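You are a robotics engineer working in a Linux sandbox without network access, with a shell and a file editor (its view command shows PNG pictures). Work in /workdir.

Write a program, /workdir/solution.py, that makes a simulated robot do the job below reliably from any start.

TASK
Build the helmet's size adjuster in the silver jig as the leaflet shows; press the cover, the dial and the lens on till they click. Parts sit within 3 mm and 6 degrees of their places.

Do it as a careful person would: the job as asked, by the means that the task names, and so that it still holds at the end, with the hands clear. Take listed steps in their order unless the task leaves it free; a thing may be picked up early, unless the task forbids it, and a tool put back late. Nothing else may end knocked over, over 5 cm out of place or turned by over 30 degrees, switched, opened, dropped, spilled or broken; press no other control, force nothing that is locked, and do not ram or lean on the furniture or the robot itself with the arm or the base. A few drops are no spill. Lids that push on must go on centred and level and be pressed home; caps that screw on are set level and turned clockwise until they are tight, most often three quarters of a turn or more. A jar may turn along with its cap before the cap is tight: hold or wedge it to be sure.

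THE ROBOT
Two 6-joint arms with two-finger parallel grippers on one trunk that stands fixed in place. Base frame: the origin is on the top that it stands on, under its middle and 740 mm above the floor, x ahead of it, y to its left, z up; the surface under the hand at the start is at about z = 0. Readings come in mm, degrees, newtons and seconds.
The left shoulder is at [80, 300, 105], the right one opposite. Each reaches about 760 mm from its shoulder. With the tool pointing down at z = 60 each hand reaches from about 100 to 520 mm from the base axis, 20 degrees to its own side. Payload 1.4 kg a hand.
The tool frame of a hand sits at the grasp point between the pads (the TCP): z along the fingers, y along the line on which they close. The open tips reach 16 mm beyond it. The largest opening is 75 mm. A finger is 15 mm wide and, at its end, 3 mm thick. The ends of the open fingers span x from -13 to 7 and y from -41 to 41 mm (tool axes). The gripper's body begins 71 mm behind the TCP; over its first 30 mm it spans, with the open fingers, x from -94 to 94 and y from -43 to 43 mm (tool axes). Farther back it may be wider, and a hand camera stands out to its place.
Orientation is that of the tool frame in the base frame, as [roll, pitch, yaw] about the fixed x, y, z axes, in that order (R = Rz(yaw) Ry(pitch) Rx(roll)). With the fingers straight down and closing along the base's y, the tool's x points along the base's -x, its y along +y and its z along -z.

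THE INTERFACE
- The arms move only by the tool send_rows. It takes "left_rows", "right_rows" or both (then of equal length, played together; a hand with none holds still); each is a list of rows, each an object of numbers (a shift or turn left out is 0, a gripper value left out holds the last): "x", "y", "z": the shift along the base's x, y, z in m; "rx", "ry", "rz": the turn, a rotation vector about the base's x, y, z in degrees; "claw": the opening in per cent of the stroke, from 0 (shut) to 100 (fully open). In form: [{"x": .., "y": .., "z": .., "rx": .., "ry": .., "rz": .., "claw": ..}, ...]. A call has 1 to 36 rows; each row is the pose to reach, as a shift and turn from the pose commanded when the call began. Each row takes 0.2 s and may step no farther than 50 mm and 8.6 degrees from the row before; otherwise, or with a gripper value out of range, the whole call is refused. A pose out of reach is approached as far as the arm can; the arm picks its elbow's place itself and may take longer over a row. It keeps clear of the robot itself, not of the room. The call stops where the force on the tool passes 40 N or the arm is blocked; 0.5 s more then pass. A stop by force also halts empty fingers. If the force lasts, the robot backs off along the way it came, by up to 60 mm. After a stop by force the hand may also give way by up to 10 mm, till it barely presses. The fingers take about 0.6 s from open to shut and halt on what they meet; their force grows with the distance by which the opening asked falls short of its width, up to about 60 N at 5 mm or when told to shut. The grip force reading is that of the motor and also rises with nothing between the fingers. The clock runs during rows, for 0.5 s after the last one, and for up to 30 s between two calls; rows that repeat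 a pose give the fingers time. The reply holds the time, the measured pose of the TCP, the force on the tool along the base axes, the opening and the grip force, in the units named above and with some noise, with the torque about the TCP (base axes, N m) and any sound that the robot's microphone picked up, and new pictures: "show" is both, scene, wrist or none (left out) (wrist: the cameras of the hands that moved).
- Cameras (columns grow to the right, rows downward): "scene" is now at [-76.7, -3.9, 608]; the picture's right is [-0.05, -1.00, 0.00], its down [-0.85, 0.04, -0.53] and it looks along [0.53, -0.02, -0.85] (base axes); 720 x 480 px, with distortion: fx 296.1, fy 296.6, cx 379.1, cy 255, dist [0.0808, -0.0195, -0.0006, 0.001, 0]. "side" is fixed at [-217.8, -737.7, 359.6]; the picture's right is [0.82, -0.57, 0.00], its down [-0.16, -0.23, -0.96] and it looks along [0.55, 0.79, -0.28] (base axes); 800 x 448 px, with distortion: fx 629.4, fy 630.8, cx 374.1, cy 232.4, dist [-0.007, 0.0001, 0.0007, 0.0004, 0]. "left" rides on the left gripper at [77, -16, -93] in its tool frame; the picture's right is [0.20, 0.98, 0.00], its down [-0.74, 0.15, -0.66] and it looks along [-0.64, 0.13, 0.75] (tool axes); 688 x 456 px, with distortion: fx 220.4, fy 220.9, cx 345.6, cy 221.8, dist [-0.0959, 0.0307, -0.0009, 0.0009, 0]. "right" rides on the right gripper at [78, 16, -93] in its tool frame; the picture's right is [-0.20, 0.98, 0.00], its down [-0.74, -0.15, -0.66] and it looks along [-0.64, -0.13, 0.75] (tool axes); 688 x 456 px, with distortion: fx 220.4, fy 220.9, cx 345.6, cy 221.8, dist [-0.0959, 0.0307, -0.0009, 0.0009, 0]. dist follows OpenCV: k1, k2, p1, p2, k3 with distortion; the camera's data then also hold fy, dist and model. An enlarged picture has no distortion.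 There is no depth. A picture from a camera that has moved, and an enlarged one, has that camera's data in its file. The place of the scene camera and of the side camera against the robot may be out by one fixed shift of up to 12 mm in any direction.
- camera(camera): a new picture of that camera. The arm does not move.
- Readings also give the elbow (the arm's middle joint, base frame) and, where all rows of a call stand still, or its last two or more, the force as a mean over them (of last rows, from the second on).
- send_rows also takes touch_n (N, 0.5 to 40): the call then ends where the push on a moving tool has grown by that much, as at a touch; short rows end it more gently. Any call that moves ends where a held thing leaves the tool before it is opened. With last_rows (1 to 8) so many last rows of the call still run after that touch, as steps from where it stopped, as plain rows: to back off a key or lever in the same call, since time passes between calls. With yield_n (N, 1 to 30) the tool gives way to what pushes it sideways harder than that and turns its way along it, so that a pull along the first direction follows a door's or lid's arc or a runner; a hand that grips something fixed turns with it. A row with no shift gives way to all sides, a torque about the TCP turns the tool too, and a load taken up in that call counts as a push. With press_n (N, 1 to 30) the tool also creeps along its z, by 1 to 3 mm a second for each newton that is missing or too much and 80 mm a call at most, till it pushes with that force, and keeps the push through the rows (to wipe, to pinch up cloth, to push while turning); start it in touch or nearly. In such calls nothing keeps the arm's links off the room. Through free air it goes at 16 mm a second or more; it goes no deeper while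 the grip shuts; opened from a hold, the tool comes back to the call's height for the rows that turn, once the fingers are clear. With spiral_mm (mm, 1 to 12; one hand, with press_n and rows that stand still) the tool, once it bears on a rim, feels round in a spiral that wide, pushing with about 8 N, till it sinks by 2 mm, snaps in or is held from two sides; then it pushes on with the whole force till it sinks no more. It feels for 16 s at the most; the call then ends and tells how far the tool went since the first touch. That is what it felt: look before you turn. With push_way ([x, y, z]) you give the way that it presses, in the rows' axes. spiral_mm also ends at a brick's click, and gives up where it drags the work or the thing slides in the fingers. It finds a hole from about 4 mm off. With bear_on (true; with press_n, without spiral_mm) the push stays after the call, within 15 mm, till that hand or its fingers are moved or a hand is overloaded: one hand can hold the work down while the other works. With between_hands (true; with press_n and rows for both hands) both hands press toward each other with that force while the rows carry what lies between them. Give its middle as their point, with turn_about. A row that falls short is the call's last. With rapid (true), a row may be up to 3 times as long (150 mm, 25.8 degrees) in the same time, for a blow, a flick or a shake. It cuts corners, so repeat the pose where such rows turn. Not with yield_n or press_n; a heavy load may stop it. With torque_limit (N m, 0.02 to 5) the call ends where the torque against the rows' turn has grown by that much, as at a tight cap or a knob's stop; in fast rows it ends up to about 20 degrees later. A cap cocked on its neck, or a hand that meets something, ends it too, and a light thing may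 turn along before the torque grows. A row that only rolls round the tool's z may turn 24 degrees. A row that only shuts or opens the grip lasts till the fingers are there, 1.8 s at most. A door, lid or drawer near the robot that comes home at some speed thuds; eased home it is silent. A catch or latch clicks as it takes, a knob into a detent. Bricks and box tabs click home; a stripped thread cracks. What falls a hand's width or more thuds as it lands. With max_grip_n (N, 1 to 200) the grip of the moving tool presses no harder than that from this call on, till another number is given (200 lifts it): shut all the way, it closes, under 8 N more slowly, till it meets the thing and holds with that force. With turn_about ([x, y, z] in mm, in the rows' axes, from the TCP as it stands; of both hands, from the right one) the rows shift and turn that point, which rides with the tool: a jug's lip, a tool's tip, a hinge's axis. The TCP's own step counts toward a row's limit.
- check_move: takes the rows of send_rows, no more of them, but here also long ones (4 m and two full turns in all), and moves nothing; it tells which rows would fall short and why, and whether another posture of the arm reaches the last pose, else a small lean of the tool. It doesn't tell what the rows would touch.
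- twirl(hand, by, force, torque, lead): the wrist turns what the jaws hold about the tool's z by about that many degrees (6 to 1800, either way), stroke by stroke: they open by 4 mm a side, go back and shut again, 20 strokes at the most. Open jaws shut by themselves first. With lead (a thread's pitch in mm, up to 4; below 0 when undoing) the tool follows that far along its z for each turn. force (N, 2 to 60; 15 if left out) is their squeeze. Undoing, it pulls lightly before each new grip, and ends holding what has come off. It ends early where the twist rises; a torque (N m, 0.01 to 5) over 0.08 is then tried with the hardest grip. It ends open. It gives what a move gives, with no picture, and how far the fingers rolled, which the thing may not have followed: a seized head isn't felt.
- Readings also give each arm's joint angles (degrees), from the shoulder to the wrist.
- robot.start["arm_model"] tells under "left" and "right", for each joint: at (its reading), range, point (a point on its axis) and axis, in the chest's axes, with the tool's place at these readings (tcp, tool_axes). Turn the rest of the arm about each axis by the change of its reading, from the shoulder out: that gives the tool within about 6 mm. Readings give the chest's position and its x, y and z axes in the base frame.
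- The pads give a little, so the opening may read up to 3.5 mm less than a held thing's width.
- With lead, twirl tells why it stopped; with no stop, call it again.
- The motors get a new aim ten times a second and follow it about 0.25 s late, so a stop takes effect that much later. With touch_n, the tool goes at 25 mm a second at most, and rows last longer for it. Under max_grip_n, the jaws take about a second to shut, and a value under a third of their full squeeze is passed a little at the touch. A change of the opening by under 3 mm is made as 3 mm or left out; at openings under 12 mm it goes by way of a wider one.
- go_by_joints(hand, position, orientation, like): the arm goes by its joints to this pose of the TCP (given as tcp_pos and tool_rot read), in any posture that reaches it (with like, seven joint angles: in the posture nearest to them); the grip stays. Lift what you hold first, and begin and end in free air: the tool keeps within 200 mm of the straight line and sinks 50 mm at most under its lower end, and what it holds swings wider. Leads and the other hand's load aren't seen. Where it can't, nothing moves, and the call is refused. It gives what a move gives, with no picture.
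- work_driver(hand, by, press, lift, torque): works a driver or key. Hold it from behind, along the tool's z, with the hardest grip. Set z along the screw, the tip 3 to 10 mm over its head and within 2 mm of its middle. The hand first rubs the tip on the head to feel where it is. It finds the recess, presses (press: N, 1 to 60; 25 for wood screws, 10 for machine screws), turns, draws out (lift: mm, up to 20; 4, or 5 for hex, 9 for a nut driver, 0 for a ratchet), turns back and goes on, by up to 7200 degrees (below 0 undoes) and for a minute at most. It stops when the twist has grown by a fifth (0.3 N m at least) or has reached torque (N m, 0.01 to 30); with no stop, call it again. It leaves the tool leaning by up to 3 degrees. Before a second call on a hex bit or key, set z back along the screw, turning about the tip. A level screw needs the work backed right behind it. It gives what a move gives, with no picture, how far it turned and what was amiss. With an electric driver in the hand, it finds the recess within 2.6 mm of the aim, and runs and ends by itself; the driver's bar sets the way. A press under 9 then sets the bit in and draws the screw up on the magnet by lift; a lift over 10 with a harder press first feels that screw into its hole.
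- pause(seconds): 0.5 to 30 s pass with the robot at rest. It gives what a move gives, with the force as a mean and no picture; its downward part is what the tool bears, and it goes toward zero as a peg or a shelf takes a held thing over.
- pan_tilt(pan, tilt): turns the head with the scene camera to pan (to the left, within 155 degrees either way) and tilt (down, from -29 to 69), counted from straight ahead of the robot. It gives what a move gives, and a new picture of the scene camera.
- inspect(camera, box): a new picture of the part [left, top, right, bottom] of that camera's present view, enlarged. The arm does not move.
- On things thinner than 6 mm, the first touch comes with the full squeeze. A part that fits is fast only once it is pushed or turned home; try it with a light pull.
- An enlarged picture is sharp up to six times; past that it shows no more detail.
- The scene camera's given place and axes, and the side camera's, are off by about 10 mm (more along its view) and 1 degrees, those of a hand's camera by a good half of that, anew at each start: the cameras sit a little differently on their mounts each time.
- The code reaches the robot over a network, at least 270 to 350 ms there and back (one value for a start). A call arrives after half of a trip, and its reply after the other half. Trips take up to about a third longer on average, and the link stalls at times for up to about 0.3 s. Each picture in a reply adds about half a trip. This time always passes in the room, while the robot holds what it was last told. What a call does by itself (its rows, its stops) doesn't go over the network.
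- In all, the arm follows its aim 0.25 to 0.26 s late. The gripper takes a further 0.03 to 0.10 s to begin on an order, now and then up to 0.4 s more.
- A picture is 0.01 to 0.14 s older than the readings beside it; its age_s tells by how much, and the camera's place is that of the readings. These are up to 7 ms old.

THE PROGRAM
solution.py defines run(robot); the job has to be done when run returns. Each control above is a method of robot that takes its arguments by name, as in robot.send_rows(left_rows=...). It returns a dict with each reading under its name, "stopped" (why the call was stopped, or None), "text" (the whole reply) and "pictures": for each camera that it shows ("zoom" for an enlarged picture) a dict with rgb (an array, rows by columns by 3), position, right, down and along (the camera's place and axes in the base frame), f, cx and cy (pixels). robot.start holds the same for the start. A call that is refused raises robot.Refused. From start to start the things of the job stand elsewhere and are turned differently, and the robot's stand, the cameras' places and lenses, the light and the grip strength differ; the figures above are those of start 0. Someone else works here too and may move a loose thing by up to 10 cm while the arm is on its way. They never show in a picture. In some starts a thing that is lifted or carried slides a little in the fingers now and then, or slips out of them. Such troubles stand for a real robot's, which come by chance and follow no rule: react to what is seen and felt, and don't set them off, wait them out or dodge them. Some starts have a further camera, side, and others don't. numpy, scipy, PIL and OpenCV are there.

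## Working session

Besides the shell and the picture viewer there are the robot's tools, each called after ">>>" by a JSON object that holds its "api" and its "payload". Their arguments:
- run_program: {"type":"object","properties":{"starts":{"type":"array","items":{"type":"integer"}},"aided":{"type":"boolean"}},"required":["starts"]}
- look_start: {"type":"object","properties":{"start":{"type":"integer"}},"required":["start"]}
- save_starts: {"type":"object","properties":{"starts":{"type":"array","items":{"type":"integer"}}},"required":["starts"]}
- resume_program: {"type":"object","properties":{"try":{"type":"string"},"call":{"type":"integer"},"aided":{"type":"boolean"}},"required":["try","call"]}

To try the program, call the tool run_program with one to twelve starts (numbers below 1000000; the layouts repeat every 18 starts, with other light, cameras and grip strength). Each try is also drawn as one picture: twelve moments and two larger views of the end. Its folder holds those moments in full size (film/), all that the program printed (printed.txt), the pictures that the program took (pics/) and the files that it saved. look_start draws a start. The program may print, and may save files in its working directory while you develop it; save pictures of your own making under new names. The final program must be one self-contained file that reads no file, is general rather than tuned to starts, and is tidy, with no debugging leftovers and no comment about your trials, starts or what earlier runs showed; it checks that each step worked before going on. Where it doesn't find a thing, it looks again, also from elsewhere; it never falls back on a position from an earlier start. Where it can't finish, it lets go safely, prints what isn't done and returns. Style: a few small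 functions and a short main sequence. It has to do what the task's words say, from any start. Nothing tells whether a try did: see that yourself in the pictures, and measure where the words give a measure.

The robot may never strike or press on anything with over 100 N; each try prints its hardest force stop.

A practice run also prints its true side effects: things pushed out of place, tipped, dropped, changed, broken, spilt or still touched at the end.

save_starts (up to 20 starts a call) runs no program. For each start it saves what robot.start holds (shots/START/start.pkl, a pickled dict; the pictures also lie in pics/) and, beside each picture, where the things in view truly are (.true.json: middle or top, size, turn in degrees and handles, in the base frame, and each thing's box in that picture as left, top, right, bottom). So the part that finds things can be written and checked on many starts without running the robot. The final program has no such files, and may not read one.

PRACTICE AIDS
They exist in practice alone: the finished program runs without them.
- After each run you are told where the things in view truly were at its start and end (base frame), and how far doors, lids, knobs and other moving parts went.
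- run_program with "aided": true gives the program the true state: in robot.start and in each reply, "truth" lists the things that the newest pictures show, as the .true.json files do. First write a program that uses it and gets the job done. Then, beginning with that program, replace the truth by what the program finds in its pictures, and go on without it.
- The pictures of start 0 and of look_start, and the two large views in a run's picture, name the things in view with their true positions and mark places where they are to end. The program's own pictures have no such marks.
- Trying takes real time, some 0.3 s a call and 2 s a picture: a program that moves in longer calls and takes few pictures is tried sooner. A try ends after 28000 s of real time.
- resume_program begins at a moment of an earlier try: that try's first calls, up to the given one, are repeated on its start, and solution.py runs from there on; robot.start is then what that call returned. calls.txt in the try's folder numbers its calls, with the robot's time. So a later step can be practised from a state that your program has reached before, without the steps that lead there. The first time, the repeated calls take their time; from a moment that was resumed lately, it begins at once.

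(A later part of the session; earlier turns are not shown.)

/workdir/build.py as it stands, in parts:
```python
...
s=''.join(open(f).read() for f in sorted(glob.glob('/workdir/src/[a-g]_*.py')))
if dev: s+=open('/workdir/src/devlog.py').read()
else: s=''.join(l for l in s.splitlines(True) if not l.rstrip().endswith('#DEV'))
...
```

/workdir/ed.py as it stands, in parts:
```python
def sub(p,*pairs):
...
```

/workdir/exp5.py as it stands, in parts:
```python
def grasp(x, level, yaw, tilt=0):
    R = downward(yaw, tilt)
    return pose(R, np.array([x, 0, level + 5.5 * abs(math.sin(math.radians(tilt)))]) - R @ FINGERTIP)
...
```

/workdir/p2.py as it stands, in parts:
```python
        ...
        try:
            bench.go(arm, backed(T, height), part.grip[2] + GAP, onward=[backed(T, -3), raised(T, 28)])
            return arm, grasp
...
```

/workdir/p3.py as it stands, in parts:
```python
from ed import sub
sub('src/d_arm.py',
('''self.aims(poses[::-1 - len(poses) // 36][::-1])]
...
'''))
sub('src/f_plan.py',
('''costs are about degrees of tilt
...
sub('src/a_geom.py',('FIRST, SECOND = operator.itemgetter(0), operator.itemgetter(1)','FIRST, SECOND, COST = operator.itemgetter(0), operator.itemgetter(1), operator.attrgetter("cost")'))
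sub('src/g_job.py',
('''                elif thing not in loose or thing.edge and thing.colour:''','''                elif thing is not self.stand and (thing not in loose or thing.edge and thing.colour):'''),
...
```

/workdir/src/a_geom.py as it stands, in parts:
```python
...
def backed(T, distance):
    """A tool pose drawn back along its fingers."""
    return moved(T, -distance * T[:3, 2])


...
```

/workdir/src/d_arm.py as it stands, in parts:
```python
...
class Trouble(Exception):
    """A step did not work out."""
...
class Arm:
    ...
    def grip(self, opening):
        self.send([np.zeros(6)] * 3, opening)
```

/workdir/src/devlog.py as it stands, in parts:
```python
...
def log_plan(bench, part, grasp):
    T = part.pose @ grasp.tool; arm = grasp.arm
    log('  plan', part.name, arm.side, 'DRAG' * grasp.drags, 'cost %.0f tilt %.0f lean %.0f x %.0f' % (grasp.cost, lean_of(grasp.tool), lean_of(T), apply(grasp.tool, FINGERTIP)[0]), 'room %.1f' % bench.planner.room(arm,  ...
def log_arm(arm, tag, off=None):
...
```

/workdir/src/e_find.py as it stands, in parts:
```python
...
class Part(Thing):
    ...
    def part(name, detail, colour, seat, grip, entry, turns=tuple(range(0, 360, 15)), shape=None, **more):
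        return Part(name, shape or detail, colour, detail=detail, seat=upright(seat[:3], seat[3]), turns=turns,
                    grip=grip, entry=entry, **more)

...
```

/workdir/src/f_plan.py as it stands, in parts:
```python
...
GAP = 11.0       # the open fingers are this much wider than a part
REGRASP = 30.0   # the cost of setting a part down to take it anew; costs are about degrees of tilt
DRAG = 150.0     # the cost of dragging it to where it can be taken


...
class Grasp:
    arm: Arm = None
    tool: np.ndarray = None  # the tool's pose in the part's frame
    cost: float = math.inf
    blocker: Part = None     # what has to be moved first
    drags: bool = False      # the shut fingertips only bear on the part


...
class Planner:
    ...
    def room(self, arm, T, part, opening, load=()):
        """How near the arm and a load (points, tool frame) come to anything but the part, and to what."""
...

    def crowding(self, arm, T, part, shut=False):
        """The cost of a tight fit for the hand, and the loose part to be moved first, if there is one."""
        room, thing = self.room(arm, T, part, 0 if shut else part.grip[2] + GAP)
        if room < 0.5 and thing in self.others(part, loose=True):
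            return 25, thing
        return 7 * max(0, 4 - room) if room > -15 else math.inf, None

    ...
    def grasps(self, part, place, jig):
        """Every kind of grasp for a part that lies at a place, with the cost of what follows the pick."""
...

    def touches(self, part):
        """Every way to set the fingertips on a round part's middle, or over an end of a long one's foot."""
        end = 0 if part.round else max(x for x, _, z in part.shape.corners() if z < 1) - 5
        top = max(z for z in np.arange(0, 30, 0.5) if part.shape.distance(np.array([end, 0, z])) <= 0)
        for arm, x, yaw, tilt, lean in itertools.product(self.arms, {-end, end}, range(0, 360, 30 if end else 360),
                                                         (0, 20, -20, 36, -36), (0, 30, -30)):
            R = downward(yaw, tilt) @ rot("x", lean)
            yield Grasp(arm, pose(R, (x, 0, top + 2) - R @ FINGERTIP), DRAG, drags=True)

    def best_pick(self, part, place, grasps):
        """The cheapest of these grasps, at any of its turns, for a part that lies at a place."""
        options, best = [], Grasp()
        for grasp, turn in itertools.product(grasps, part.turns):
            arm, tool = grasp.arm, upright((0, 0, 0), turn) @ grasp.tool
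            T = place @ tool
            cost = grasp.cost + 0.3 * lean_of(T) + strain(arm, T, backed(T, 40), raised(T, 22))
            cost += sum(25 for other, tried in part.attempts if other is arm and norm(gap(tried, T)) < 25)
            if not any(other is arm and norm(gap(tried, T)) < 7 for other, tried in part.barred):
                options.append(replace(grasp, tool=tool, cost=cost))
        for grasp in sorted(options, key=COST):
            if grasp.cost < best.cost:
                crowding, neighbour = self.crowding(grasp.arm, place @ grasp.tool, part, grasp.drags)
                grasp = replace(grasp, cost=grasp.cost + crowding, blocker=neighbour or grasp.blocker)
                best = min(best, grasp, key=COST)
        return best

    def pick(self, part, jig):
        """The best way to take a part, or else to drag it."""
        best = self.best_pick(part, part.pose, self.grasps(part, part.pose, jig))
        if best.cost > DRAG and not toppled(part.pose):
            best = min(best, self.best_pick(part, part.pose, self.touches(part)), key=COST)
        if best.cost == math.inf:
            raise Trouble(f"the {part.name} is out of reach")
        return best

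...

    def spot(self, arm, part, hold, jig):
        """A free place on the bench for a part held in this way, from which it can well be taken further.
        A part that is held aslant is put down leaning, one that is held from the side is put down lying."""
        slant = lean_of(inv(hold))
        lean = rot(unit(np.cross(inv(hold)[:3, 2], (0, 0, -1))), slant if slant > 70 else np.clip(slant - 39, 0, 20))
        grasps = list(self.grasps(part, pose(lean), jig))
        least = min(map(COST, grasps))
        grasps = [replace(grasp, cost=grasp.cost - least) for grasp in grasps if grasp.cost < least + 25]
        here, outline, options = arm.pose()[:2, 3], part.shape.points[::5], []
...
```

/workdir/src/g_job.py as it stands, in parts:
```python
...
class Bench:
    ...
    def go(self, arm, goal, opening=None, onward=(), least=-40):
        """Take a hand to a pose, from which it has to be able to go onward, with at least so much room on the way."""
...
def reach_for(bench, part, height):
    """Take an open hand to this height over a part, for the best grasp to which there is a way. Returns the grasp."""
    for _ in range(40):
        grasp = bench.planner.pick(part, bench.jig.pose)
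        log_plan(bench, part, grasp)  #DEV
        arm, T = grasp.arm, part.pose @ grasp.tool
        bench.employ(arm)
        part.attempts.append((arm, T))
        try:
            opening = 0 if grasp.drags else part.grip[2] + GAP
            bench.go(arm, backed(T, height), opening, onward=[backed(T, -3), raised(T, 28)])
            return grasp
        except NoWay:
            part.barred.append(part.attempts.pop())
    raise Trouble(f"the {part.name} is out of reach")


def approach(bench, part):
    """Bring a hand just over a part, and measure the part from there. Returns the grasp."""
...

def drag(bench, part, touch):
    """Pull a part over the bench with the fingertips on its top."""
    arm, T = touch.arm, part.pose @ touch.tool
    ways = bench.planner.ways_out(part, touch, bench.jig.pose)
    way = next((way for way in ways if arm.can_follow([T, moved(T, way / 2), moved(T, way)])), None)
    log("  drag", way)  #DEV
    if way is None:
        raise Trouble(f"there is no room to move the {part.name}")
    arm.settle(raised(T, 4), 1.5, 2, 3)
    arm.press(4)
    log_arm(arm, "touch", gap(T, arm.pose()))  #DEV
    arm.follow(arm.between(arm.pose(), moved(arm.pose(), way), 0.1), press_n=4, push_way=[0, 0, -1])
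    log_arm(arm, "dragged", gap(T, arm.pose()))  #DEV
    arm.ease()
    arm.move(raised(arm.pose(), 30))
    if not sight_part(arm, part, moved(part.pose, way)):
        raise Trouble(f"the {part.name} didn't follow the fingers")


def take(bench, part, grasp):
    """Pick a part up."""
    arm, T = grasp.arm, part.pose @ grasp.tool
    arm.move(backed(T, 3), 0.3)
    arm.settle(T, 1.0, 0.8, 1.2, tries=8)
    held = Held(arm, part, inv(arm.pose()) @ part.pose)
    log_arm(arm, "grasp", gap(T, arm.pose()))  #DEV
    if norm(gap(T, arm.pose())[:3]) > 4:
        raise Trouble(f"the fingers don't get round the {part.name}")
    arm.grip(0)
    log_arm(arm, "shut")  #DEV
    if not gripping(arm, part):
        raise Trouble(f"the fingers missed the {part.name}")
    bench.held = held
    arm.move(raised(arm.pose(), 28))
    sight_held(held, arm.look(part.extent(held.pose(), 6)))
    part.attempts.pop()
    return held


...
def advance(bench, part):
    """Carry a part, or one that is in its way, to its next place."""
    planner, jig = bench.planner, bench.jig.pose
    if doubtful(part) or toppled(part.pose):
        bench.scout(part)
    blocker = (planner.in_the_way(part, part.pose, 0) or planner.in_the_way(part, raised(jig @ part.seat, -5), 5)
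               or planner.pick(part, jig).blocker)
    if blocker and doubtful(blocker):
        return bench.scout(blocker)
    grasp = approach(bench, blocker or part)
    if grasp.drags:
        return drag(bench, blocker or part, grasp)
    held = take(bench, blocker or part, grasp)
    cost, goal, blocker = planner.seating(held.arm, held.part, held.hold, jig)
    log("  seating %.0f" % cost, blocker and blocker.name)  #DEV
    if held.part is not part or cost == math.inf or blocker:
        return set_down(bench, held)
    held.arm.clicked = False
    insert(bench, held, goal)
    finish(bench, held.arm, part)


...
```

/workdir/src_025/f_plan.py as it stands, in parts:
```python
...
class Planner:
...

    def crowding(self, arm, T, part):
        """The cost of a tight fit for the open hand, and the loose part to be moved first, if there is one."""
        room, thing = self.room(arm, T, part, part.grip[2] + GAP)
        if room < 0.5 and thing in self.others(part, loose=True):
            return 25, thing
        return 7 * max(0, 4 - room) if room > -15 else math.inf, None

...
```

```bash
cd /workdir && grep -v CHECK runs/029_start209/log.txt | cut -c1-170 | sed -n 10,75p; grep -n "press_n" runs/029_start209/trace.txt | cut -c1-330
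```

```text
  #2 search leaflet 5.3 (463,-90,-0 t1); jig 5.6 (291,-90,0 t0); rail tray 6.1 (371,189,-2 t1); peg tray 5.5 (354,-369,0 t0); cover 3.0 (100,249,-1 t1); ratchet ring 5.2 
  snapshot call 225
  plan cover right  cost 116 tilt 40 lean 40 x 30 room 2.1 [ 74.6 503.5  69.0 -15.2  37.5  65.1]
  plan cover right DRAG cost 164 tilt 30 lean 30 x 20 room 12.3 [ 74.0 493.9  63.5 -23.1  19.4 -53.1]
  plan cover right DRAG cost 165 tilt 36 lean 35 x 20 room 10.5 [ 79.4 458.8  69.5 -35.0   3.2 -50.0]
  plan cover right DRAG cost 165 tilt 36 lean 35 x 20 room 10.5 [ 75.3 492.4  69.1 -28.6  21.7 -20.6]
  plan cover right DRAG cost 171 tilt 36 lean 36 x 20 room 10.6 [ 69.8 528.8  38.5  -9.4  34.5 -53.3]
  plan cover left DRAG cost 195 tilt 36 lean 36 x 20 room 10.6 [-29.6 209.7  38.5  35.6   2.3  49.8]
     go room 17 [ 1.1  0.3  2.7 -0.3  0.1  0.4] F [0.2, -0.6, 0.7] open 0.0
  #3 cover rough 0.71 [-6.0  3.2 -0.4  0.1  0.2 -0.6] at [ 93.9 252.4  -1.2] tilt 1
  plan cover right DRAG cost 260 tilt 46 lean 45 x 20 room -9.2 [ 85.1 436.6  59.5 -43.9 -11.1 -46.4]
     go room 24 [-1.5  0.6 -0.1 -0.2  0.3  0.3] F [1.9, -2.1, -0.7] open 0.0
  plan cover right DRAG cost 264 tilt 46 lean 45 x 20 room -9.8 [ 78.1 451.6  58.9 -43.3  15.0 -20.0]
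  plan cover right DRAG cost 266 tilt 46 lean 45 x 20 room -10.2 [ 84.0 436.5  59.4 -44.1  11.6  45.5]
  plan cover right DRAG cost 269 tilt 46 lean 46 x 20 room -10.5 [ 73.9 495.1  58.3 -30.0  36.1  10.2]
  plan cover right DRAG cost 273 tilt 46 lean 46 x 20 room -10.9 [ 77.3 456.4  58.8 -31.5  34.9  76.7]
  plan cover right DRAG cost 274 tilt 46 lean 46 x 20 room -10.9 [ 68.8 470.0   6.5 -25.8  39.0 -93.8]
  plan cover right DRAG cost 285 tilt 36 lean 36 x 20 room -13.2 [ 80.3 483.5  78.6 -30.7  19.7  28.5]
  plan cover right DRAG cost 287 tilt 36 lean 35 x 20 room -13.4 [ 86.1 453.2  69.3 -30.7 -17.7 -81.5]
  plan cover right DRAG cost 288 tilt 36 lean 35 x 20 room -13.4 [ 96.5 463.0  39.9 -27.3 -22.7  88.9]
  plan cover right DRAG cost 288 tilt 30 lean 30 x 20 room -13.8 [ 90.1 455.2  64.0 -29.6  -2.4  84.8]
  plan cover right DRAG cost 288 tilt 30 lean 30 x 20 room -13.8 [ 79.0 455.0  63.3 -29.5   3.1 -85.5]
  plan cover right DRAG cost 289 tilt 36 lean 36 x 20 room -13.5 [ 77.6 512.1  78.2 -15.6  33.2  62.0]
  plan cover right DRAG cost 291 tilt 46 lean 45 x 20 room -13.5 [ 91.7 456.6  59.9 -31.1 -34.2 -77.6]
  plan cover right DRAG cost 291 tilt 36 lean 35 x 20 room -13.9 [ 82.9 453.1  69.1 -30.9  18.4  80.7]
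  plan cover right DRAG cost 291 tilt 36 lean 35 x 20 room -13.9 [ 72.7 462.5  38.2 -27.4  23.4 -89.7]
  plan cover left DRAG cost 291 tilt 46 lean 46 x 20 room -10.9 [-43.5 235.0   6.5  45.5   4.2  29.5]
     go room 23 [ 1.0 -1.0 -0.0 -0.5 -0.0  0.1] F [0.7, -1.6, 0.4] open 0.0
  #4 cover rough 0.74 [ 0.8 -0.5  0.3  0.4  0.3  0.4] at [ 94.7 251.9  -0.9] tilt 1
  #5 cover fine 0.79 [-0.4 -0.4 -0.2  0.0 -0.3 -0.1] at [ 94.3 251.5  -1.1] tilt 1
  drag [ 65.8 -23.9   0.0]
     touch [-0.7  0.2  4.2 -0.3  0.2 -0.3] F [0.6, -1.2, 4.8] open 0.0
     dragged [ 52.3 -15.9  12.4   2.0   4.3  -0.1] F [-4.2, 1.3, 5.0] open 0.0
  #6 cover rough 0.31 [-30.8   5.6  -5.7   8.1  -2.0   0.2] at [129.3 233.1  -6.8] tilt 8
TROUBLE the cover didn't follow the fingers
     go room 28 [-1.4 -3.5 -5.4 -0.9 -0.1 -0.0] F [0.3, 0.3, -1.0] open 8.0
  stand 0.82 [ -7.5 -10.1   6.7  -0.4  -0.3   0.5]
  #7 search leaflet 5.4 (464,-90,-0 t1); jig 5.6 (291,-90,0 t0); rail tray 6.1 (371,189,-2 t1); peg tray 5.5 (354,-369,0 t0); cover 3.0 (99,250,-1 t0); ratchet ring 5.2 (
  snapshot call 489
  plan cover left DRAG cost 267 tilt 46 lean 45 x 20 room -9.6 [-55.3 238.8   8.0  45.3  -3.7 -31.4]
     go room 23 [ 0.9  1.9  5.4 -0.6 -0.0  0.9] F [0.3, -0.9, 0.6] open 0.0
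  #8 cover rough 0.87 [-5.3  0.8 -0.2  2.0 -0.4 -0.5] at [ 93.7 251.1  -0.9] tilt 2
  #9 cover fine 0.90 [-0.9 -0.6 -0.0 -1.4  0.5  0.1] at [ 92.9 250.5  -0.9] tilt 0
  drag [ 65.8 -23.9   0.0]
     touch [ 0.1  0.7  4.2  0.1 -0.7 -0.2] F [3.2, -1.9, 7.0] open 0.0
     dragged [ 52.2 -11.7  11.5   3.1   3.8  -0.4] F [-2.6, 0.1, 4.9] open 0.0
  #10 cover rough 0.25 [-10.6 -15.0 -13.6  13.3  -8.7  -9.9] at [148.1 211.5 -14.5] tilt 16
TROUBLE the cover didn't follow the fingers
     go room 29 [ 2.4 -0.8 -3.5 -0.9 -0.6  0.3] F [0.5, 0.2, -0.9] open 8.0
  stand 0.82 [ -7.5 -10.0   6.8  -0.5  -0.2   0.5]
  #11 search leaflet 5.4 (464,-90,-0 t1); jig 5.6 (291,-90,0 t0); rail tray 6.1 (371,189,-2 t1); peg tray 5.5 (354,-369,0 t0); cover 2.7 (98,252,-1 t0); ratchet ring 5.2 
  snapshot call 514
  plan cover right DRAG cost 286 tilt 36 lean 36 x 20 room -12.8 [  69.5  491.0   27.4   -9.8   34.8 -107.5]
  plan cover left DRAG cost 297 tilt 46 lean 45 x 20 room -9.8 [-42.5 237.3   7.8  45.2   4.6  29.5]
     go room 23 [-2.6  0.0  5.4 -0.3 -0.5 -0.1] F [1.3, 0.6, 1.4] open 0.0
  #12 cover rough 0.70 [-5.6  2.2  0.0 -0.1  0.7 -0.5] at [ 92.1 254.4  -0.7] tilt 1
  #13 cover fine 0.78 [-0.2  0.0 -0.1  0.2 -0.4  0.2] at [ 91.9 254.4  -0.8] tilt 1
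  drag [ 65.8 -23.9   0.0]
     touch [ 0.3 -0.5  3.9 -0.0  0.1 -0.1] F [1.9, -2.8, 5.2] open 0.0
     dragged [ 53.1 -16.2  12.1   2.4   4.1   0.1] F [-3.4, -0.2, 5.0] open 0.0
  #14 cover rough 0.35 [-31.4   6.5  -6.6  10.8  -6.1  -0.4] at [126.4 237.0  -7.4] tilt 12
TROUBLE the cover didn't follow the fingers
     go room 28 [-0.9 -3.1 -3.2 -1.0 -0.3 -0.0] F [-0.5, 0.4, -1.1] open 8.0
  stand 0.82 [ -7.5 -10.0   6.8  -0.5  -0.2   0.5]
  #15 search leaflet 5.4 (464,-90,-0 t1); jig 5.6 (291,-90,0 t0); rail tray 6.1 (371,189,-2 t1); peg tray 5.5 (354,-369,0 t0); cover 2.6 (97,253,-1 t0); ratchet ring 5.2 
  snapshot call 552
12:474 l 8 ask [0.0 0.0 0.0 0.0 0.0 0.0] went [-0.1 -0.1 -0.3  0.0  0.1 -0.1] at [117.4 228.7  22.7] F [0.6, -1.2, 4.8] M [-0.25, -0.39, -0.03] J [44.5, 20.0, 0.0, 129.9, 73.9, 94.1, 31.0] op 0.0 {'press_n': 4, 'push_way': [0, 0, -1]}
13:475 l 19 ask [ 65.5 -24.9   0.0   0.1  -0.1   0.0] went [ 52.4 -16.6   8.0   2.5   3.9   0.1] at [169.8 212.1  30.7] F [-4.2, 1.3, 5.0] M [-0.18, -0.32, -0.09] J [39.2, 31.4, 0.0, 113.9, 82.7, 97.3, 26.8] op 0.0 {'press_n': 4, 'push_way': [0, 0, -1]}
24:499 l 8 ask [0.0 0.0 0.0 0.0 0.0 0.0] went [ 0.1  0.0 -0.2  0.0  0.0  0.0] at [115.6 228.4  23.8] F [3.2, -1.9, 7.0] M [-0.73, -0.3, 0.07] J [58.1, 19.8, 0.0, 130.0, 73.8, 86.1, -28.4] op 0.0 {'press_n': 4, 'push_way': [0, 0, -1]}
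25:500 l 19 ask [ 65.5 -24.9   0.1   0.2  -0.2   0.0] went [ 51.8 -12.8   7.2   3.2   4.3  -0.3] at [167.4 215.6  31.0] F [-2.6, 0.1, 4.9] M [-0.33, 0.02, -0.21] J [50.1, 30.2, 0.0, 116.3, 82.3, 90.9, -35.2] op 0.0 {'press_n': 4, 'push_way': [0, 0, -1]}
36:537 l 8 ask [0.0 0.0 0.0 0.0 0.0 0.0] went [-0.4  0.1 -0.3  0.0  0.0  0.0] at [116.0 231.1  22.8] F [1.9, -2.8, 5.2] M [-0.39, -0.63, -0.21] J [44.3, 19.6, 0.0, 130.6, 73.6, 94.2, 31.1] op 0.0 {'press_n': 4, 'push_way': [0, 0, -1]}
37:538 l 19 ask [ 65.5 -24.9   0.0   0.1  -0.1   0.0] went [ 52.3 -16.2   8.0   2.6   3.8   0.1] at [168.3 214.9  30.8] F [-3.4, -0.2, 5.0] M [-0.2, -0.32, -0.05] J [39.0, 30.8, 0.0, 114.8, 82.3, 97.5, 27.0] op 0.0 {'press_n': 4, 'push_way': [0, 0, -1]}
49:563 l 8 ask [0.0 0.0 0.0 0.0 0.0 0.0] went [ 0.0  0.1 -0.2  0.0  0.0  0.0] at [113.5 230.5  23.7] F [2.6, -2.3, 5.2] M [-0.68, -0.32, 0.03] J [57.9, 19.3, 0.0, 130.7, 73.6, 85.8, -28.2] op 0.0 {'press_n': 4, 'push_way': [0, 0, -1]}
50:564 l 19 ask [ 65.5 -24.9   0.1   0.2  -0.2   0.0] went [ 52.3 -12.9   7.6   3.3   4.3  -0.1] at [165.8 217.6  31.3] F [-2.8, 1.5, 4.3] M [-0.32, -0.04, -0.15] J [49.7, 29.9, 0.0, 116.9, 82.1, 90.8, -35.0] op 0.0 {'press_n': 4, 'push_way': [0, 0, -1]}
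```

```bash
cd /workdir && mkdir -p src_drag && cp src/* src_drag/ && python - <<'E'
from ed import sub
sub('src/f_plan.py',
('''DRAG = 150.0     # the cost of dragging it to where it can be taken
''',''),
('''    drags: bool = False      # the shut fingertips only bear on the part
''',''),
('''    def crowding(self, arm, T, part, shut=False):''','''    def crowding(self, arm, T, part):'''),
('''self.room(arm, T, part, 0 if shut else part.grip[2] + GAP)''','''self.room(arm, T, part, part.grip[2] + GAP)'''),
(('    def touches(self, part):','    def best_pick('),''),
('''self.crowding(grasp.arm, place @ grasp.tool, part, grasp.drags)''','''self.crowding(grasp.arm, place @ grasp.tool, part)'''),
(('    def pick(self, part, jig):','    def spot('),'''    def pick(self, part, jig):
        best = self.best_pick(part, part.pose, self.grasps(part, part.pose, jig))
        if best.cost == math.inf:
            raise Trouble(f"the {part.name} is out of reach")
        return best

'''))
sub('src/g_job.py',
(('def drag(bench','def take('),''),
('''            opening = 0 if grasp.drags else part.grip[2] + GAP
            bench.go(arm, backed(T, height), opening, onward=''','''            bench.go(arm, backed(T, height), part.grip[2] + GAP, onward='''),
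('''    grasp = approach(bench, blocker or part)
    if grasp.drags:
        return drag(bench, blocker or part, grasp)
    held = take(bench, blocker or part, grasp)
''','''    held = take(bench, blocker or part, approach(bench, blocker or part))
'''))
sub('src/d_arm.py')
sub('src/devlog.py',("""'DRAG' * grasp.drags, ""","" ),("0 if grasp.drags else part.grip[2] + GAP","part.grip[2] + GAP"))
E
grep -n "drag" -i src/*.py; diff <(cat src_025/[a-g]_*.py) <(cat src/[a-g]_*.py) | head -400; python build.py
```

```text
13c13
< FIRST, SECOND = operator.itemgetter(0), operator.itemgetter(1)
---
> FIRST, SECOND, COST = operator.itemgetter(0), operator.itemgetter(1), operator.attrgetter("cost")
566a567,570
> class NoWay(Trouble):
>     """An arm can't get to a pose; it hasn't moved."""
> 
> 
722,723c726,727
<     def send(self, steps, opening=None, **options):
<         """Play rows, given as steps from the present pose. Returns why they were stopped, if they were."""
---
>     def call(self, control, steps, opening, **options):
>         """Hand rows, given as steps from the present pose, to one of the robot's controls."""
728c732
<             self.reply = self.robot.send_rows(**{self.side + "_rows": rows}, **options)
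---
>             return control(**{self.side + "_rows": rows}, **options)
730a735,738
> 
>     def send(self, steps, opening=None, **options):
>         """Play rows. Returns why they were stopped, if they were."""
>         self.reply = self.call(self.robot.send_rows, steps, opening, **options)
733a742,754
>     def aims(self, poses):
>         return [self.tool(self.posture(T) - self.error) for T in poses]
> 
>     def can_follow(self, poses, opening=None):
>         """Whether the robot finds the way through these poses within reach and clear of itself."""
>         steps = [gap(self.reading(), T) for T in self.aims(poses[::-1 - len(poses) // 36][::-1])]
>         for before, step in zip(steps, steps[1:]):
>             step[3:] -= 360 * unit(step[3:]) * (norm(step[3:] - before[3:]) > 180)
>         text = self.call(self.robot.check_move, steps, opening)["text"]  #DEV
>         if "fall short" in text: log("  CHECK", len(steps), self.posture(poses[-1]), text[:260])  #DEV
>         return "fall short" not in text  #DEV
>         return "fall short" not in self.call(self.robot.check_move, steps, opening)["text"]
> 
735c756
<         aims, start = [self.tool(self.posture(T) - self.error) for T in poses], self.reading()
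---
>         aims, start = self.aims(poses), self.reading()
740a762,763
>             if norm(gap(start, self.reading())) > 40:
>                 raise Trouble(f"the {self.side} arm was held up")
802,803c825,826
<     def apart(self, A, B):
<         """How far its middle at one pose is from its middle at another."""
---
>     def apart(self, A, B, eye):
>         """How far its middle at one pose seems, to an eye, to lie from its middle at another."""
805c828
<         return norm(apply(A, middle) - apply(B, middle))
---
>         return norm(np.cross(unit(apply(A, middle) - eye), apply(B, middle) - eye))
916c939
<         found = []
---
>         found, eye = [], view.T[:3, 3]
918c941
<             if clarity > 0.35 and all(thing.apart(T, other) > 10 or toppled(T) != toppled(other) for _, other in found):
---
>             if clarity > 0.35 and all(thing.apart(T, B, eye) > 10 or toppled(T) != toppled(B) for _, B in found):
929a953
>     offsets: tuple = ()      # other places along it where they can take it, to set it down anew
934a959
>     barred: list = field(default_factory=list)    # the same, for picks to which there was no way
960c985
<              turns=(0, 180), edge=25),
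---
>              turns=(0, 180), edge=25, offsets=(-30, 30)),
969c994
<              turns=(0, 180), edge=25, onto="pinion", push=(21, 9.8)),
---
>              turns=(0, 180), edge=25, offsets=(-30, 30), onto="pinion", push=(21, 9.8)),
987a1013,1020
> @dataclass
> class Grasp:
>     arm: Arm = None
>     tool: np.ndarray = None  # the tool's pose in the part's frame
>     cost: float = math.inf
>     blocker: Part = None     # what has to be moved first
> 
> 
1031c1064
<         points, margins = hand_points(part.grip[2] if part else 0, opening)
---
>         points, margins = hand_points(min(opening, part.grip[2]) if part else 0, opening)
1040c1073
<         """The cost of a tight fit for the open hand, and the loose part to be moved first, if there is one."""
---
>         """The cost of a tight fit for the hand, and the loose part to be moved first, if there is one."""
1063c1096
<         """Every arm and kind of grasp for a part that lies at a place, with the cost of what follows the pick."""
---
>         """Every kind of grasp for a part that lies at a place, with the cost of what follows the pick."""
1066,1068c1099,1102
<             grasp, regrasp = grasp_of(part, yaw, tilt), REGRASP + abs(tilt) + 60 * (abs(tilt) > 70)
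<             cost, _, blocker = self.seating(arm, part, inv(grasp), jig)
<             yield (arm, grasp, cost, blocker) if cost < regrasp + 25 * bool(blocker) else (arm, grasp, regrasp, None)
---
>             tool, regrasp = grasp_of(part, yaw, tilt), REGRASP + abs(tilt) + 60 * (abs(tilt) > 70)
>             cost, _, blocker = self.seating(arm, part, inv(tool), jig)
>             yield Grasp(arm, tool, cost, blocker) if cost < regrasp + 25 * bool(blocker) else Grasp(arm, tool, regrasp)
>             yield from (Grasp(arm, moved(tool, (offset, 0, 0)), regrasp + 15) for offset in part.offsets)
1071,1076c1105,1110
<         """Cost, arm, grasp and the part in the way, for the best way to take a part that lies at a place."""
<         options, best = [], (math.inf, None, None, None)
<         for (arm, grasp, later, blocker), turn in itertools.product(grasps, part.turns):
<             grasp = upright((0, 0, 0), turn) @ grasp
<             T = place @ grasp
<             cost = later + 0.3 * lean_of(T) + strain(arm, T, backed(T, 40), raised(T, 22))
---
>         """The cheapest of these grasps, at any of its turns, for a part that lies at a place."""
>         options, best = [], Grasp()
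>         for grasp, turn in itertools.product(grasps, part.turns):
>             arm, tool = grasp.arm, upright((0, 0, 0), turn) @ grasp.tool
>             T = place @ tool
>             cost = grasp.cost + 0.3 * lean_of(T) + strain(arm, T, backed(T, 40), raised(T, 22))
1078,1082c1112,1118
<             options.append((cost, arm, grasp, blocker))
<         for cost, arm, grasp, blocker in sorted(options, key=FIRST):
<             if cost < best[0]:
<                 crowding, neighbour = self.crowding(arm, place @ grasp, part)
<                 best = min(best, (cost + crowding, arm, grasp, neighbour or blocker), key=FIRST)
---
>             if not any(other is arm and norm(gap(tried, T)) < 7 for other, tried in part.barred):
>                 options.append(replace(grasp, tool=tool, cost=cost))
>         for grasp in sorted(options, key=COST):
>             if grasp.cost < best.cost:
>                 crowding, neighbour = self.crowding(grasp.arm, place @ grasp.tool, part)
>                 grasp = replace(grasp, cost=grasp.cost + crowding, blocker=neighbour or grasp.blocker)
>                 best = min(best, grasp, key=COST)
1086,1088c1122,1123
<         """The best arm and grasp for a part, and the part that has to be moved first, if any."""
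<         cost, *choice = self.best_pick(part, part.pose, list(self.grasps(part, part.pose, jig)))
<         if cost == math.inf:
---
>         best = self.best_pick(part, part.pose, self.grasps(part, part.pose, jig))
>         if best.cost == math.inf:
1090,1091c1125
<         self.cost = cost  #DEV
<         return choice
---
>         return best
1099,1100c1133,1134
<         least = min(later for _, _, later, _ in grasps)
<         grasps = [(other, grasp, later - least, None) for other, grasp, later, _ in grasps if later < least + 25]
---
>         least = min(map(COST, grasps))
>         grasps = [replace(grasp, cost=grasp.cost - least) for grasp in grasps if grasp.cost < least + 25]
1119c1153
<                     onward[key] += min(60, self.best_pick(part, at_rest(goal), grasps)[0])
---
>                     onward[key] += min(60, self.best_pick(part, at_rest(goal), grasps).cost)
1129,1130c1163,1165
<         options = [(strain(arm, T) + 0.1 * back, T) for yaw in range(0, 360, 30) for back in range(0, 250, 60)
<                    for T in [pose(downward(yaw), place * (1, 1, 0) + rot("z", yaw) @ (-back, 0, 95))]]
---
>         options = [(strain(arm, T) + 0.1 * back + 0.2 * abs(side), T)
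>                    for yaw, back, side in itertools.product(range(0, 360, 30), range(0, 250, 60), (0, -70, 70))
>                    for T in [pose(downward(yaw), place * (1, 1, 0) + rot("z", yaw) @ (-back, side, 95))]]
1132c1167
<             if cost < math.inf and self.room(arm, T, None, 75)[0] > 30:
---
>             if cost < math.inf and -arm.sign * arm.posture(T)[0] < 70 and self.room(arm, T, None, 75)[0] > 30:
1135,1136c1170,1171
<     def route(self, arm, goal, part=None, hold=None):
<         """Tool poses up, across and down to the goal, as low as is safe."""
---
>     def routes(self, arm, goal, least, part=None, hold=None):
>         """Tool poses up, across and down to the goal: the lowest roomy ways first, then those with the least room."""
1138,1139c1173,1174
<         start, best = arm.pose(), (-math.inf, None)
<         for radius, height in itertools.product((None, 300, 230), (55, 80, 105, 135)):
---
>         start, tight = arm.pose(), []
>         for radius, height in itertools.product((None, 300, 230, 190), (55, 80, 105, 135)):
1145,1146c1180
<             if room > best[0]:
<                 best = room, arm.between(start, ways[0], 0.6) + across + arm.between(ways[-1], goal, 0.6)
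---
>             poses = arm.between(start, ways[0], 0.6) + across + arm.between(ways[-1], goal, 0.6)
1148,1150c1182,1188
<                 break
<         self.route_room = best[0]  #DEV
<         return best[1]
---
>                 self.route_room = room  #DEV
>                 yield poses
>             elif room > least:
>                 tight.append((room, poses))
>         for self.route_room, poses in sorted(tight, key=FIRST, reverse=True): yield poses  #DEV
>         return  #DEV
>         yield from map(SECOND, sorted(tight, key=FIRST, reverse=True))
1199c1237,1238
<     def go(self, arm, goal, opening=None):
---
>     def go(self, arm, goal, opening=None, onward=(), least=-40):
>         """Take a hand to a pose, from which it has to be able to go onward, with at least so much room on the way."""
1201,1202c1240,1252
<         arm.follow(self.planner.route(arm, goal, *load), opening)
<         log_arm(arm, "go room %.0f" % self.planner.route_room, gap(goal, arm.pose()))  #DEV
---
>         for poses in self.planner.routes(arm, goal, least, *load):
>             if arm.can_follow([*poses, goal, *onward], opening):
>                 arm.follow(poses, opening)
>                 log_arm(arm, "go room %.0f" % self.planner.route_room, gap(goal, arm.pose()))  #DEV
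>                 return
>         raise NoWay(f"the {arm.side} arm finds no way")
> 
>     def looks_at(self, arm, place):
>         """Take the empty hand to one pose after the other from which its camera sees a place."""
>         for lookout in itertools.islice(self.planner.lookouts(arm, place), 4):
>             with contextlib.suppress(NoWay):
>                 self.go(arm, lookout, 75, least=15)
>                 yield
1231c1281
<                 elif thing not in loose or thing.edge and thing.colour:
---
>                 elif thing is not self.stand and (thing not in loose or thing.edge and thing.colour):
1272,1273c1322
<             for lookout in itertools.islice(self.planner.lookouts(arm, place), 1):
<                 self.go(arm, lookout, 75)
---
>             for _ in itertools.islice(self.looks_at(arm, place), 1):
1281c1330
<                     if sight_part(arm, part, T, least) and part.apart(T, part.pose) < within:
---
>                     if sight_part(arm, part, T, least) and part.apart(T, part.pose, search.view.T[:3, 3]) < within:
1300,1305d1348
<     def looks_at_jig(self, arm):
<         """Take the empty hand to one place after the other from which its camera sees the jig."""
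<         for lookout in itertools.islice(self.planner.lookouts(arm, self.jig.pose[:3, 3]), 3):
<             self.go(arm, lookout, 75)
<             yield
< 
1311c1354
<         for _ in self.looks_at_jig(arm):
---
>         for _ in self.looks_at(arm, self.jig.pose[:3, 3]):
1364a1408,1423
> def reach_for(bench, part, height):
>     """Take an open hand to this height over a part, for the best grasp to which there is a way. Returns the grasp."""
>     for _ in range(40):
>         grasp = bench.planner.pick(part, bench.jig.pose)
>         log_plan(bench, part, grasp)  #DEV
>         arm, T = grasp.arm, part.pose @ grasp.tool
>         bench.employ(arm)
>         part.attempts.append((arm, T))
>         try:
>             bench.go(arm, backed(T, height), part.grip[2] + GAP, onward=[backed(T, -3), raised(T, 28)])
>             return grasp
>         except NoWay:
>             part.barred.append(part.attempts.pop())
>     raise Trouble(f"the {part.name} is out of reach")
> 
> 
1366c1425
<     """Bring an open hand just over a part. Returns the arm, and the grasp."""
---
>     """Bring a hand just over a part, and measure the part from there. Returns the grasp."""
1368,1375c1427,1429
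<     for _ in range(3):
<         arm, grasp, _ = bench.planner.pick(part, bench.jig.pose)
<         log_plan(bench, part, arm, grasp)  #DEV
<         bench.employ(arm)
<         thought = part.pose
<         part.attempts.append((arm, thought @ grasp))
<         bench.go(arm, backed(thought @ grasp, clear + 20), part.grip[2] + GAP)
<         if not sight_part(arm, part, thought):
---
>     for _ in range(4):
>         grasp, thought = reach_for(bench, part, clear + 20), part.pose
>         if not sight_part(grasp.arm, part, thought):
1378,1381c1432,1438
<         T = part.pose @ twist @ grasp
<         if norm(gap(thought, part.pose @ twist)) < 12 and arm.slack(T, backed(T, clear)) > 1:
<             arm.settle(backed(T, clear), 1.5, 2, 1.5)
<             return arm, twist @ grasp
---
>         T = part.pose @ twist @ grasp.tool
>         if norm(gap(thought, part.pose @ twist)) < 12 and grasp.arm.slack(T, backed(T, clear)) > 1:
>             if grasp.arm.can_follow([backed(T, clear), backed(T, -2)]):
>                 grasp.arm.settle(backed(T, clear), 1.5, 2, 1.5)
>                 if not sight_part(grasp.arm, part, part.pose, rough=False):
>                     break
>                 return replace(grasp, tool=twist @ grasp.tool)
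1386c1443
< def take(bench, part):
---
> def take(bench, part, grasp):
1388,1392c1445,1447
<     arm, grasp = approach(bench, part)
<     if not sight_part(arm, part, part.pose, rough=False):
<         raise Trouble(f"the {part.name} isn't where it was")
<     arm.move(backed(part.pose @ grasp, 3), 0.3)
<     arm.settle(part.pose @ grasp, 1.0, 0.8, 1.2, tries=8)
---
>     arm, T = grasp.arm, part.pose @ grasp.tool
>     arm.move(backed(T, 3), 0.3)
>     arm.settle(T, 1.0, 0.8, 1.2, tries=8)
1394,1395c1449,1450
<     log_arm(arm, "grasp", gap(part.pose @ grasp, arm.pose()))  #DEV
<     if norm(gap(part.pose @ grasp, arm.pose())[:3]) > 4:
---
>     log_arm(arm, "grasp", gap(T, arm.pose()))  #DEV
>     if norm(gap(T, arm.pose())[:3]) > 4:
1562c1617
<     for _ in itertools.chain([None], bench.looks_at_jig(arm)):
---
>     for _ in itertools.chain([None], bench.looks_at(arm, part.pose[:3, 3])):
1586c1641
<                or planner.pick(part, jig)[2])
---
>                or planner.pick(part, jig).blocker)
1589c1644
<     held = take(bench, blocker or part)
---
>     held = take(bench, blocker or part, approach(bench, blocker or part))
1777 lines dev
```

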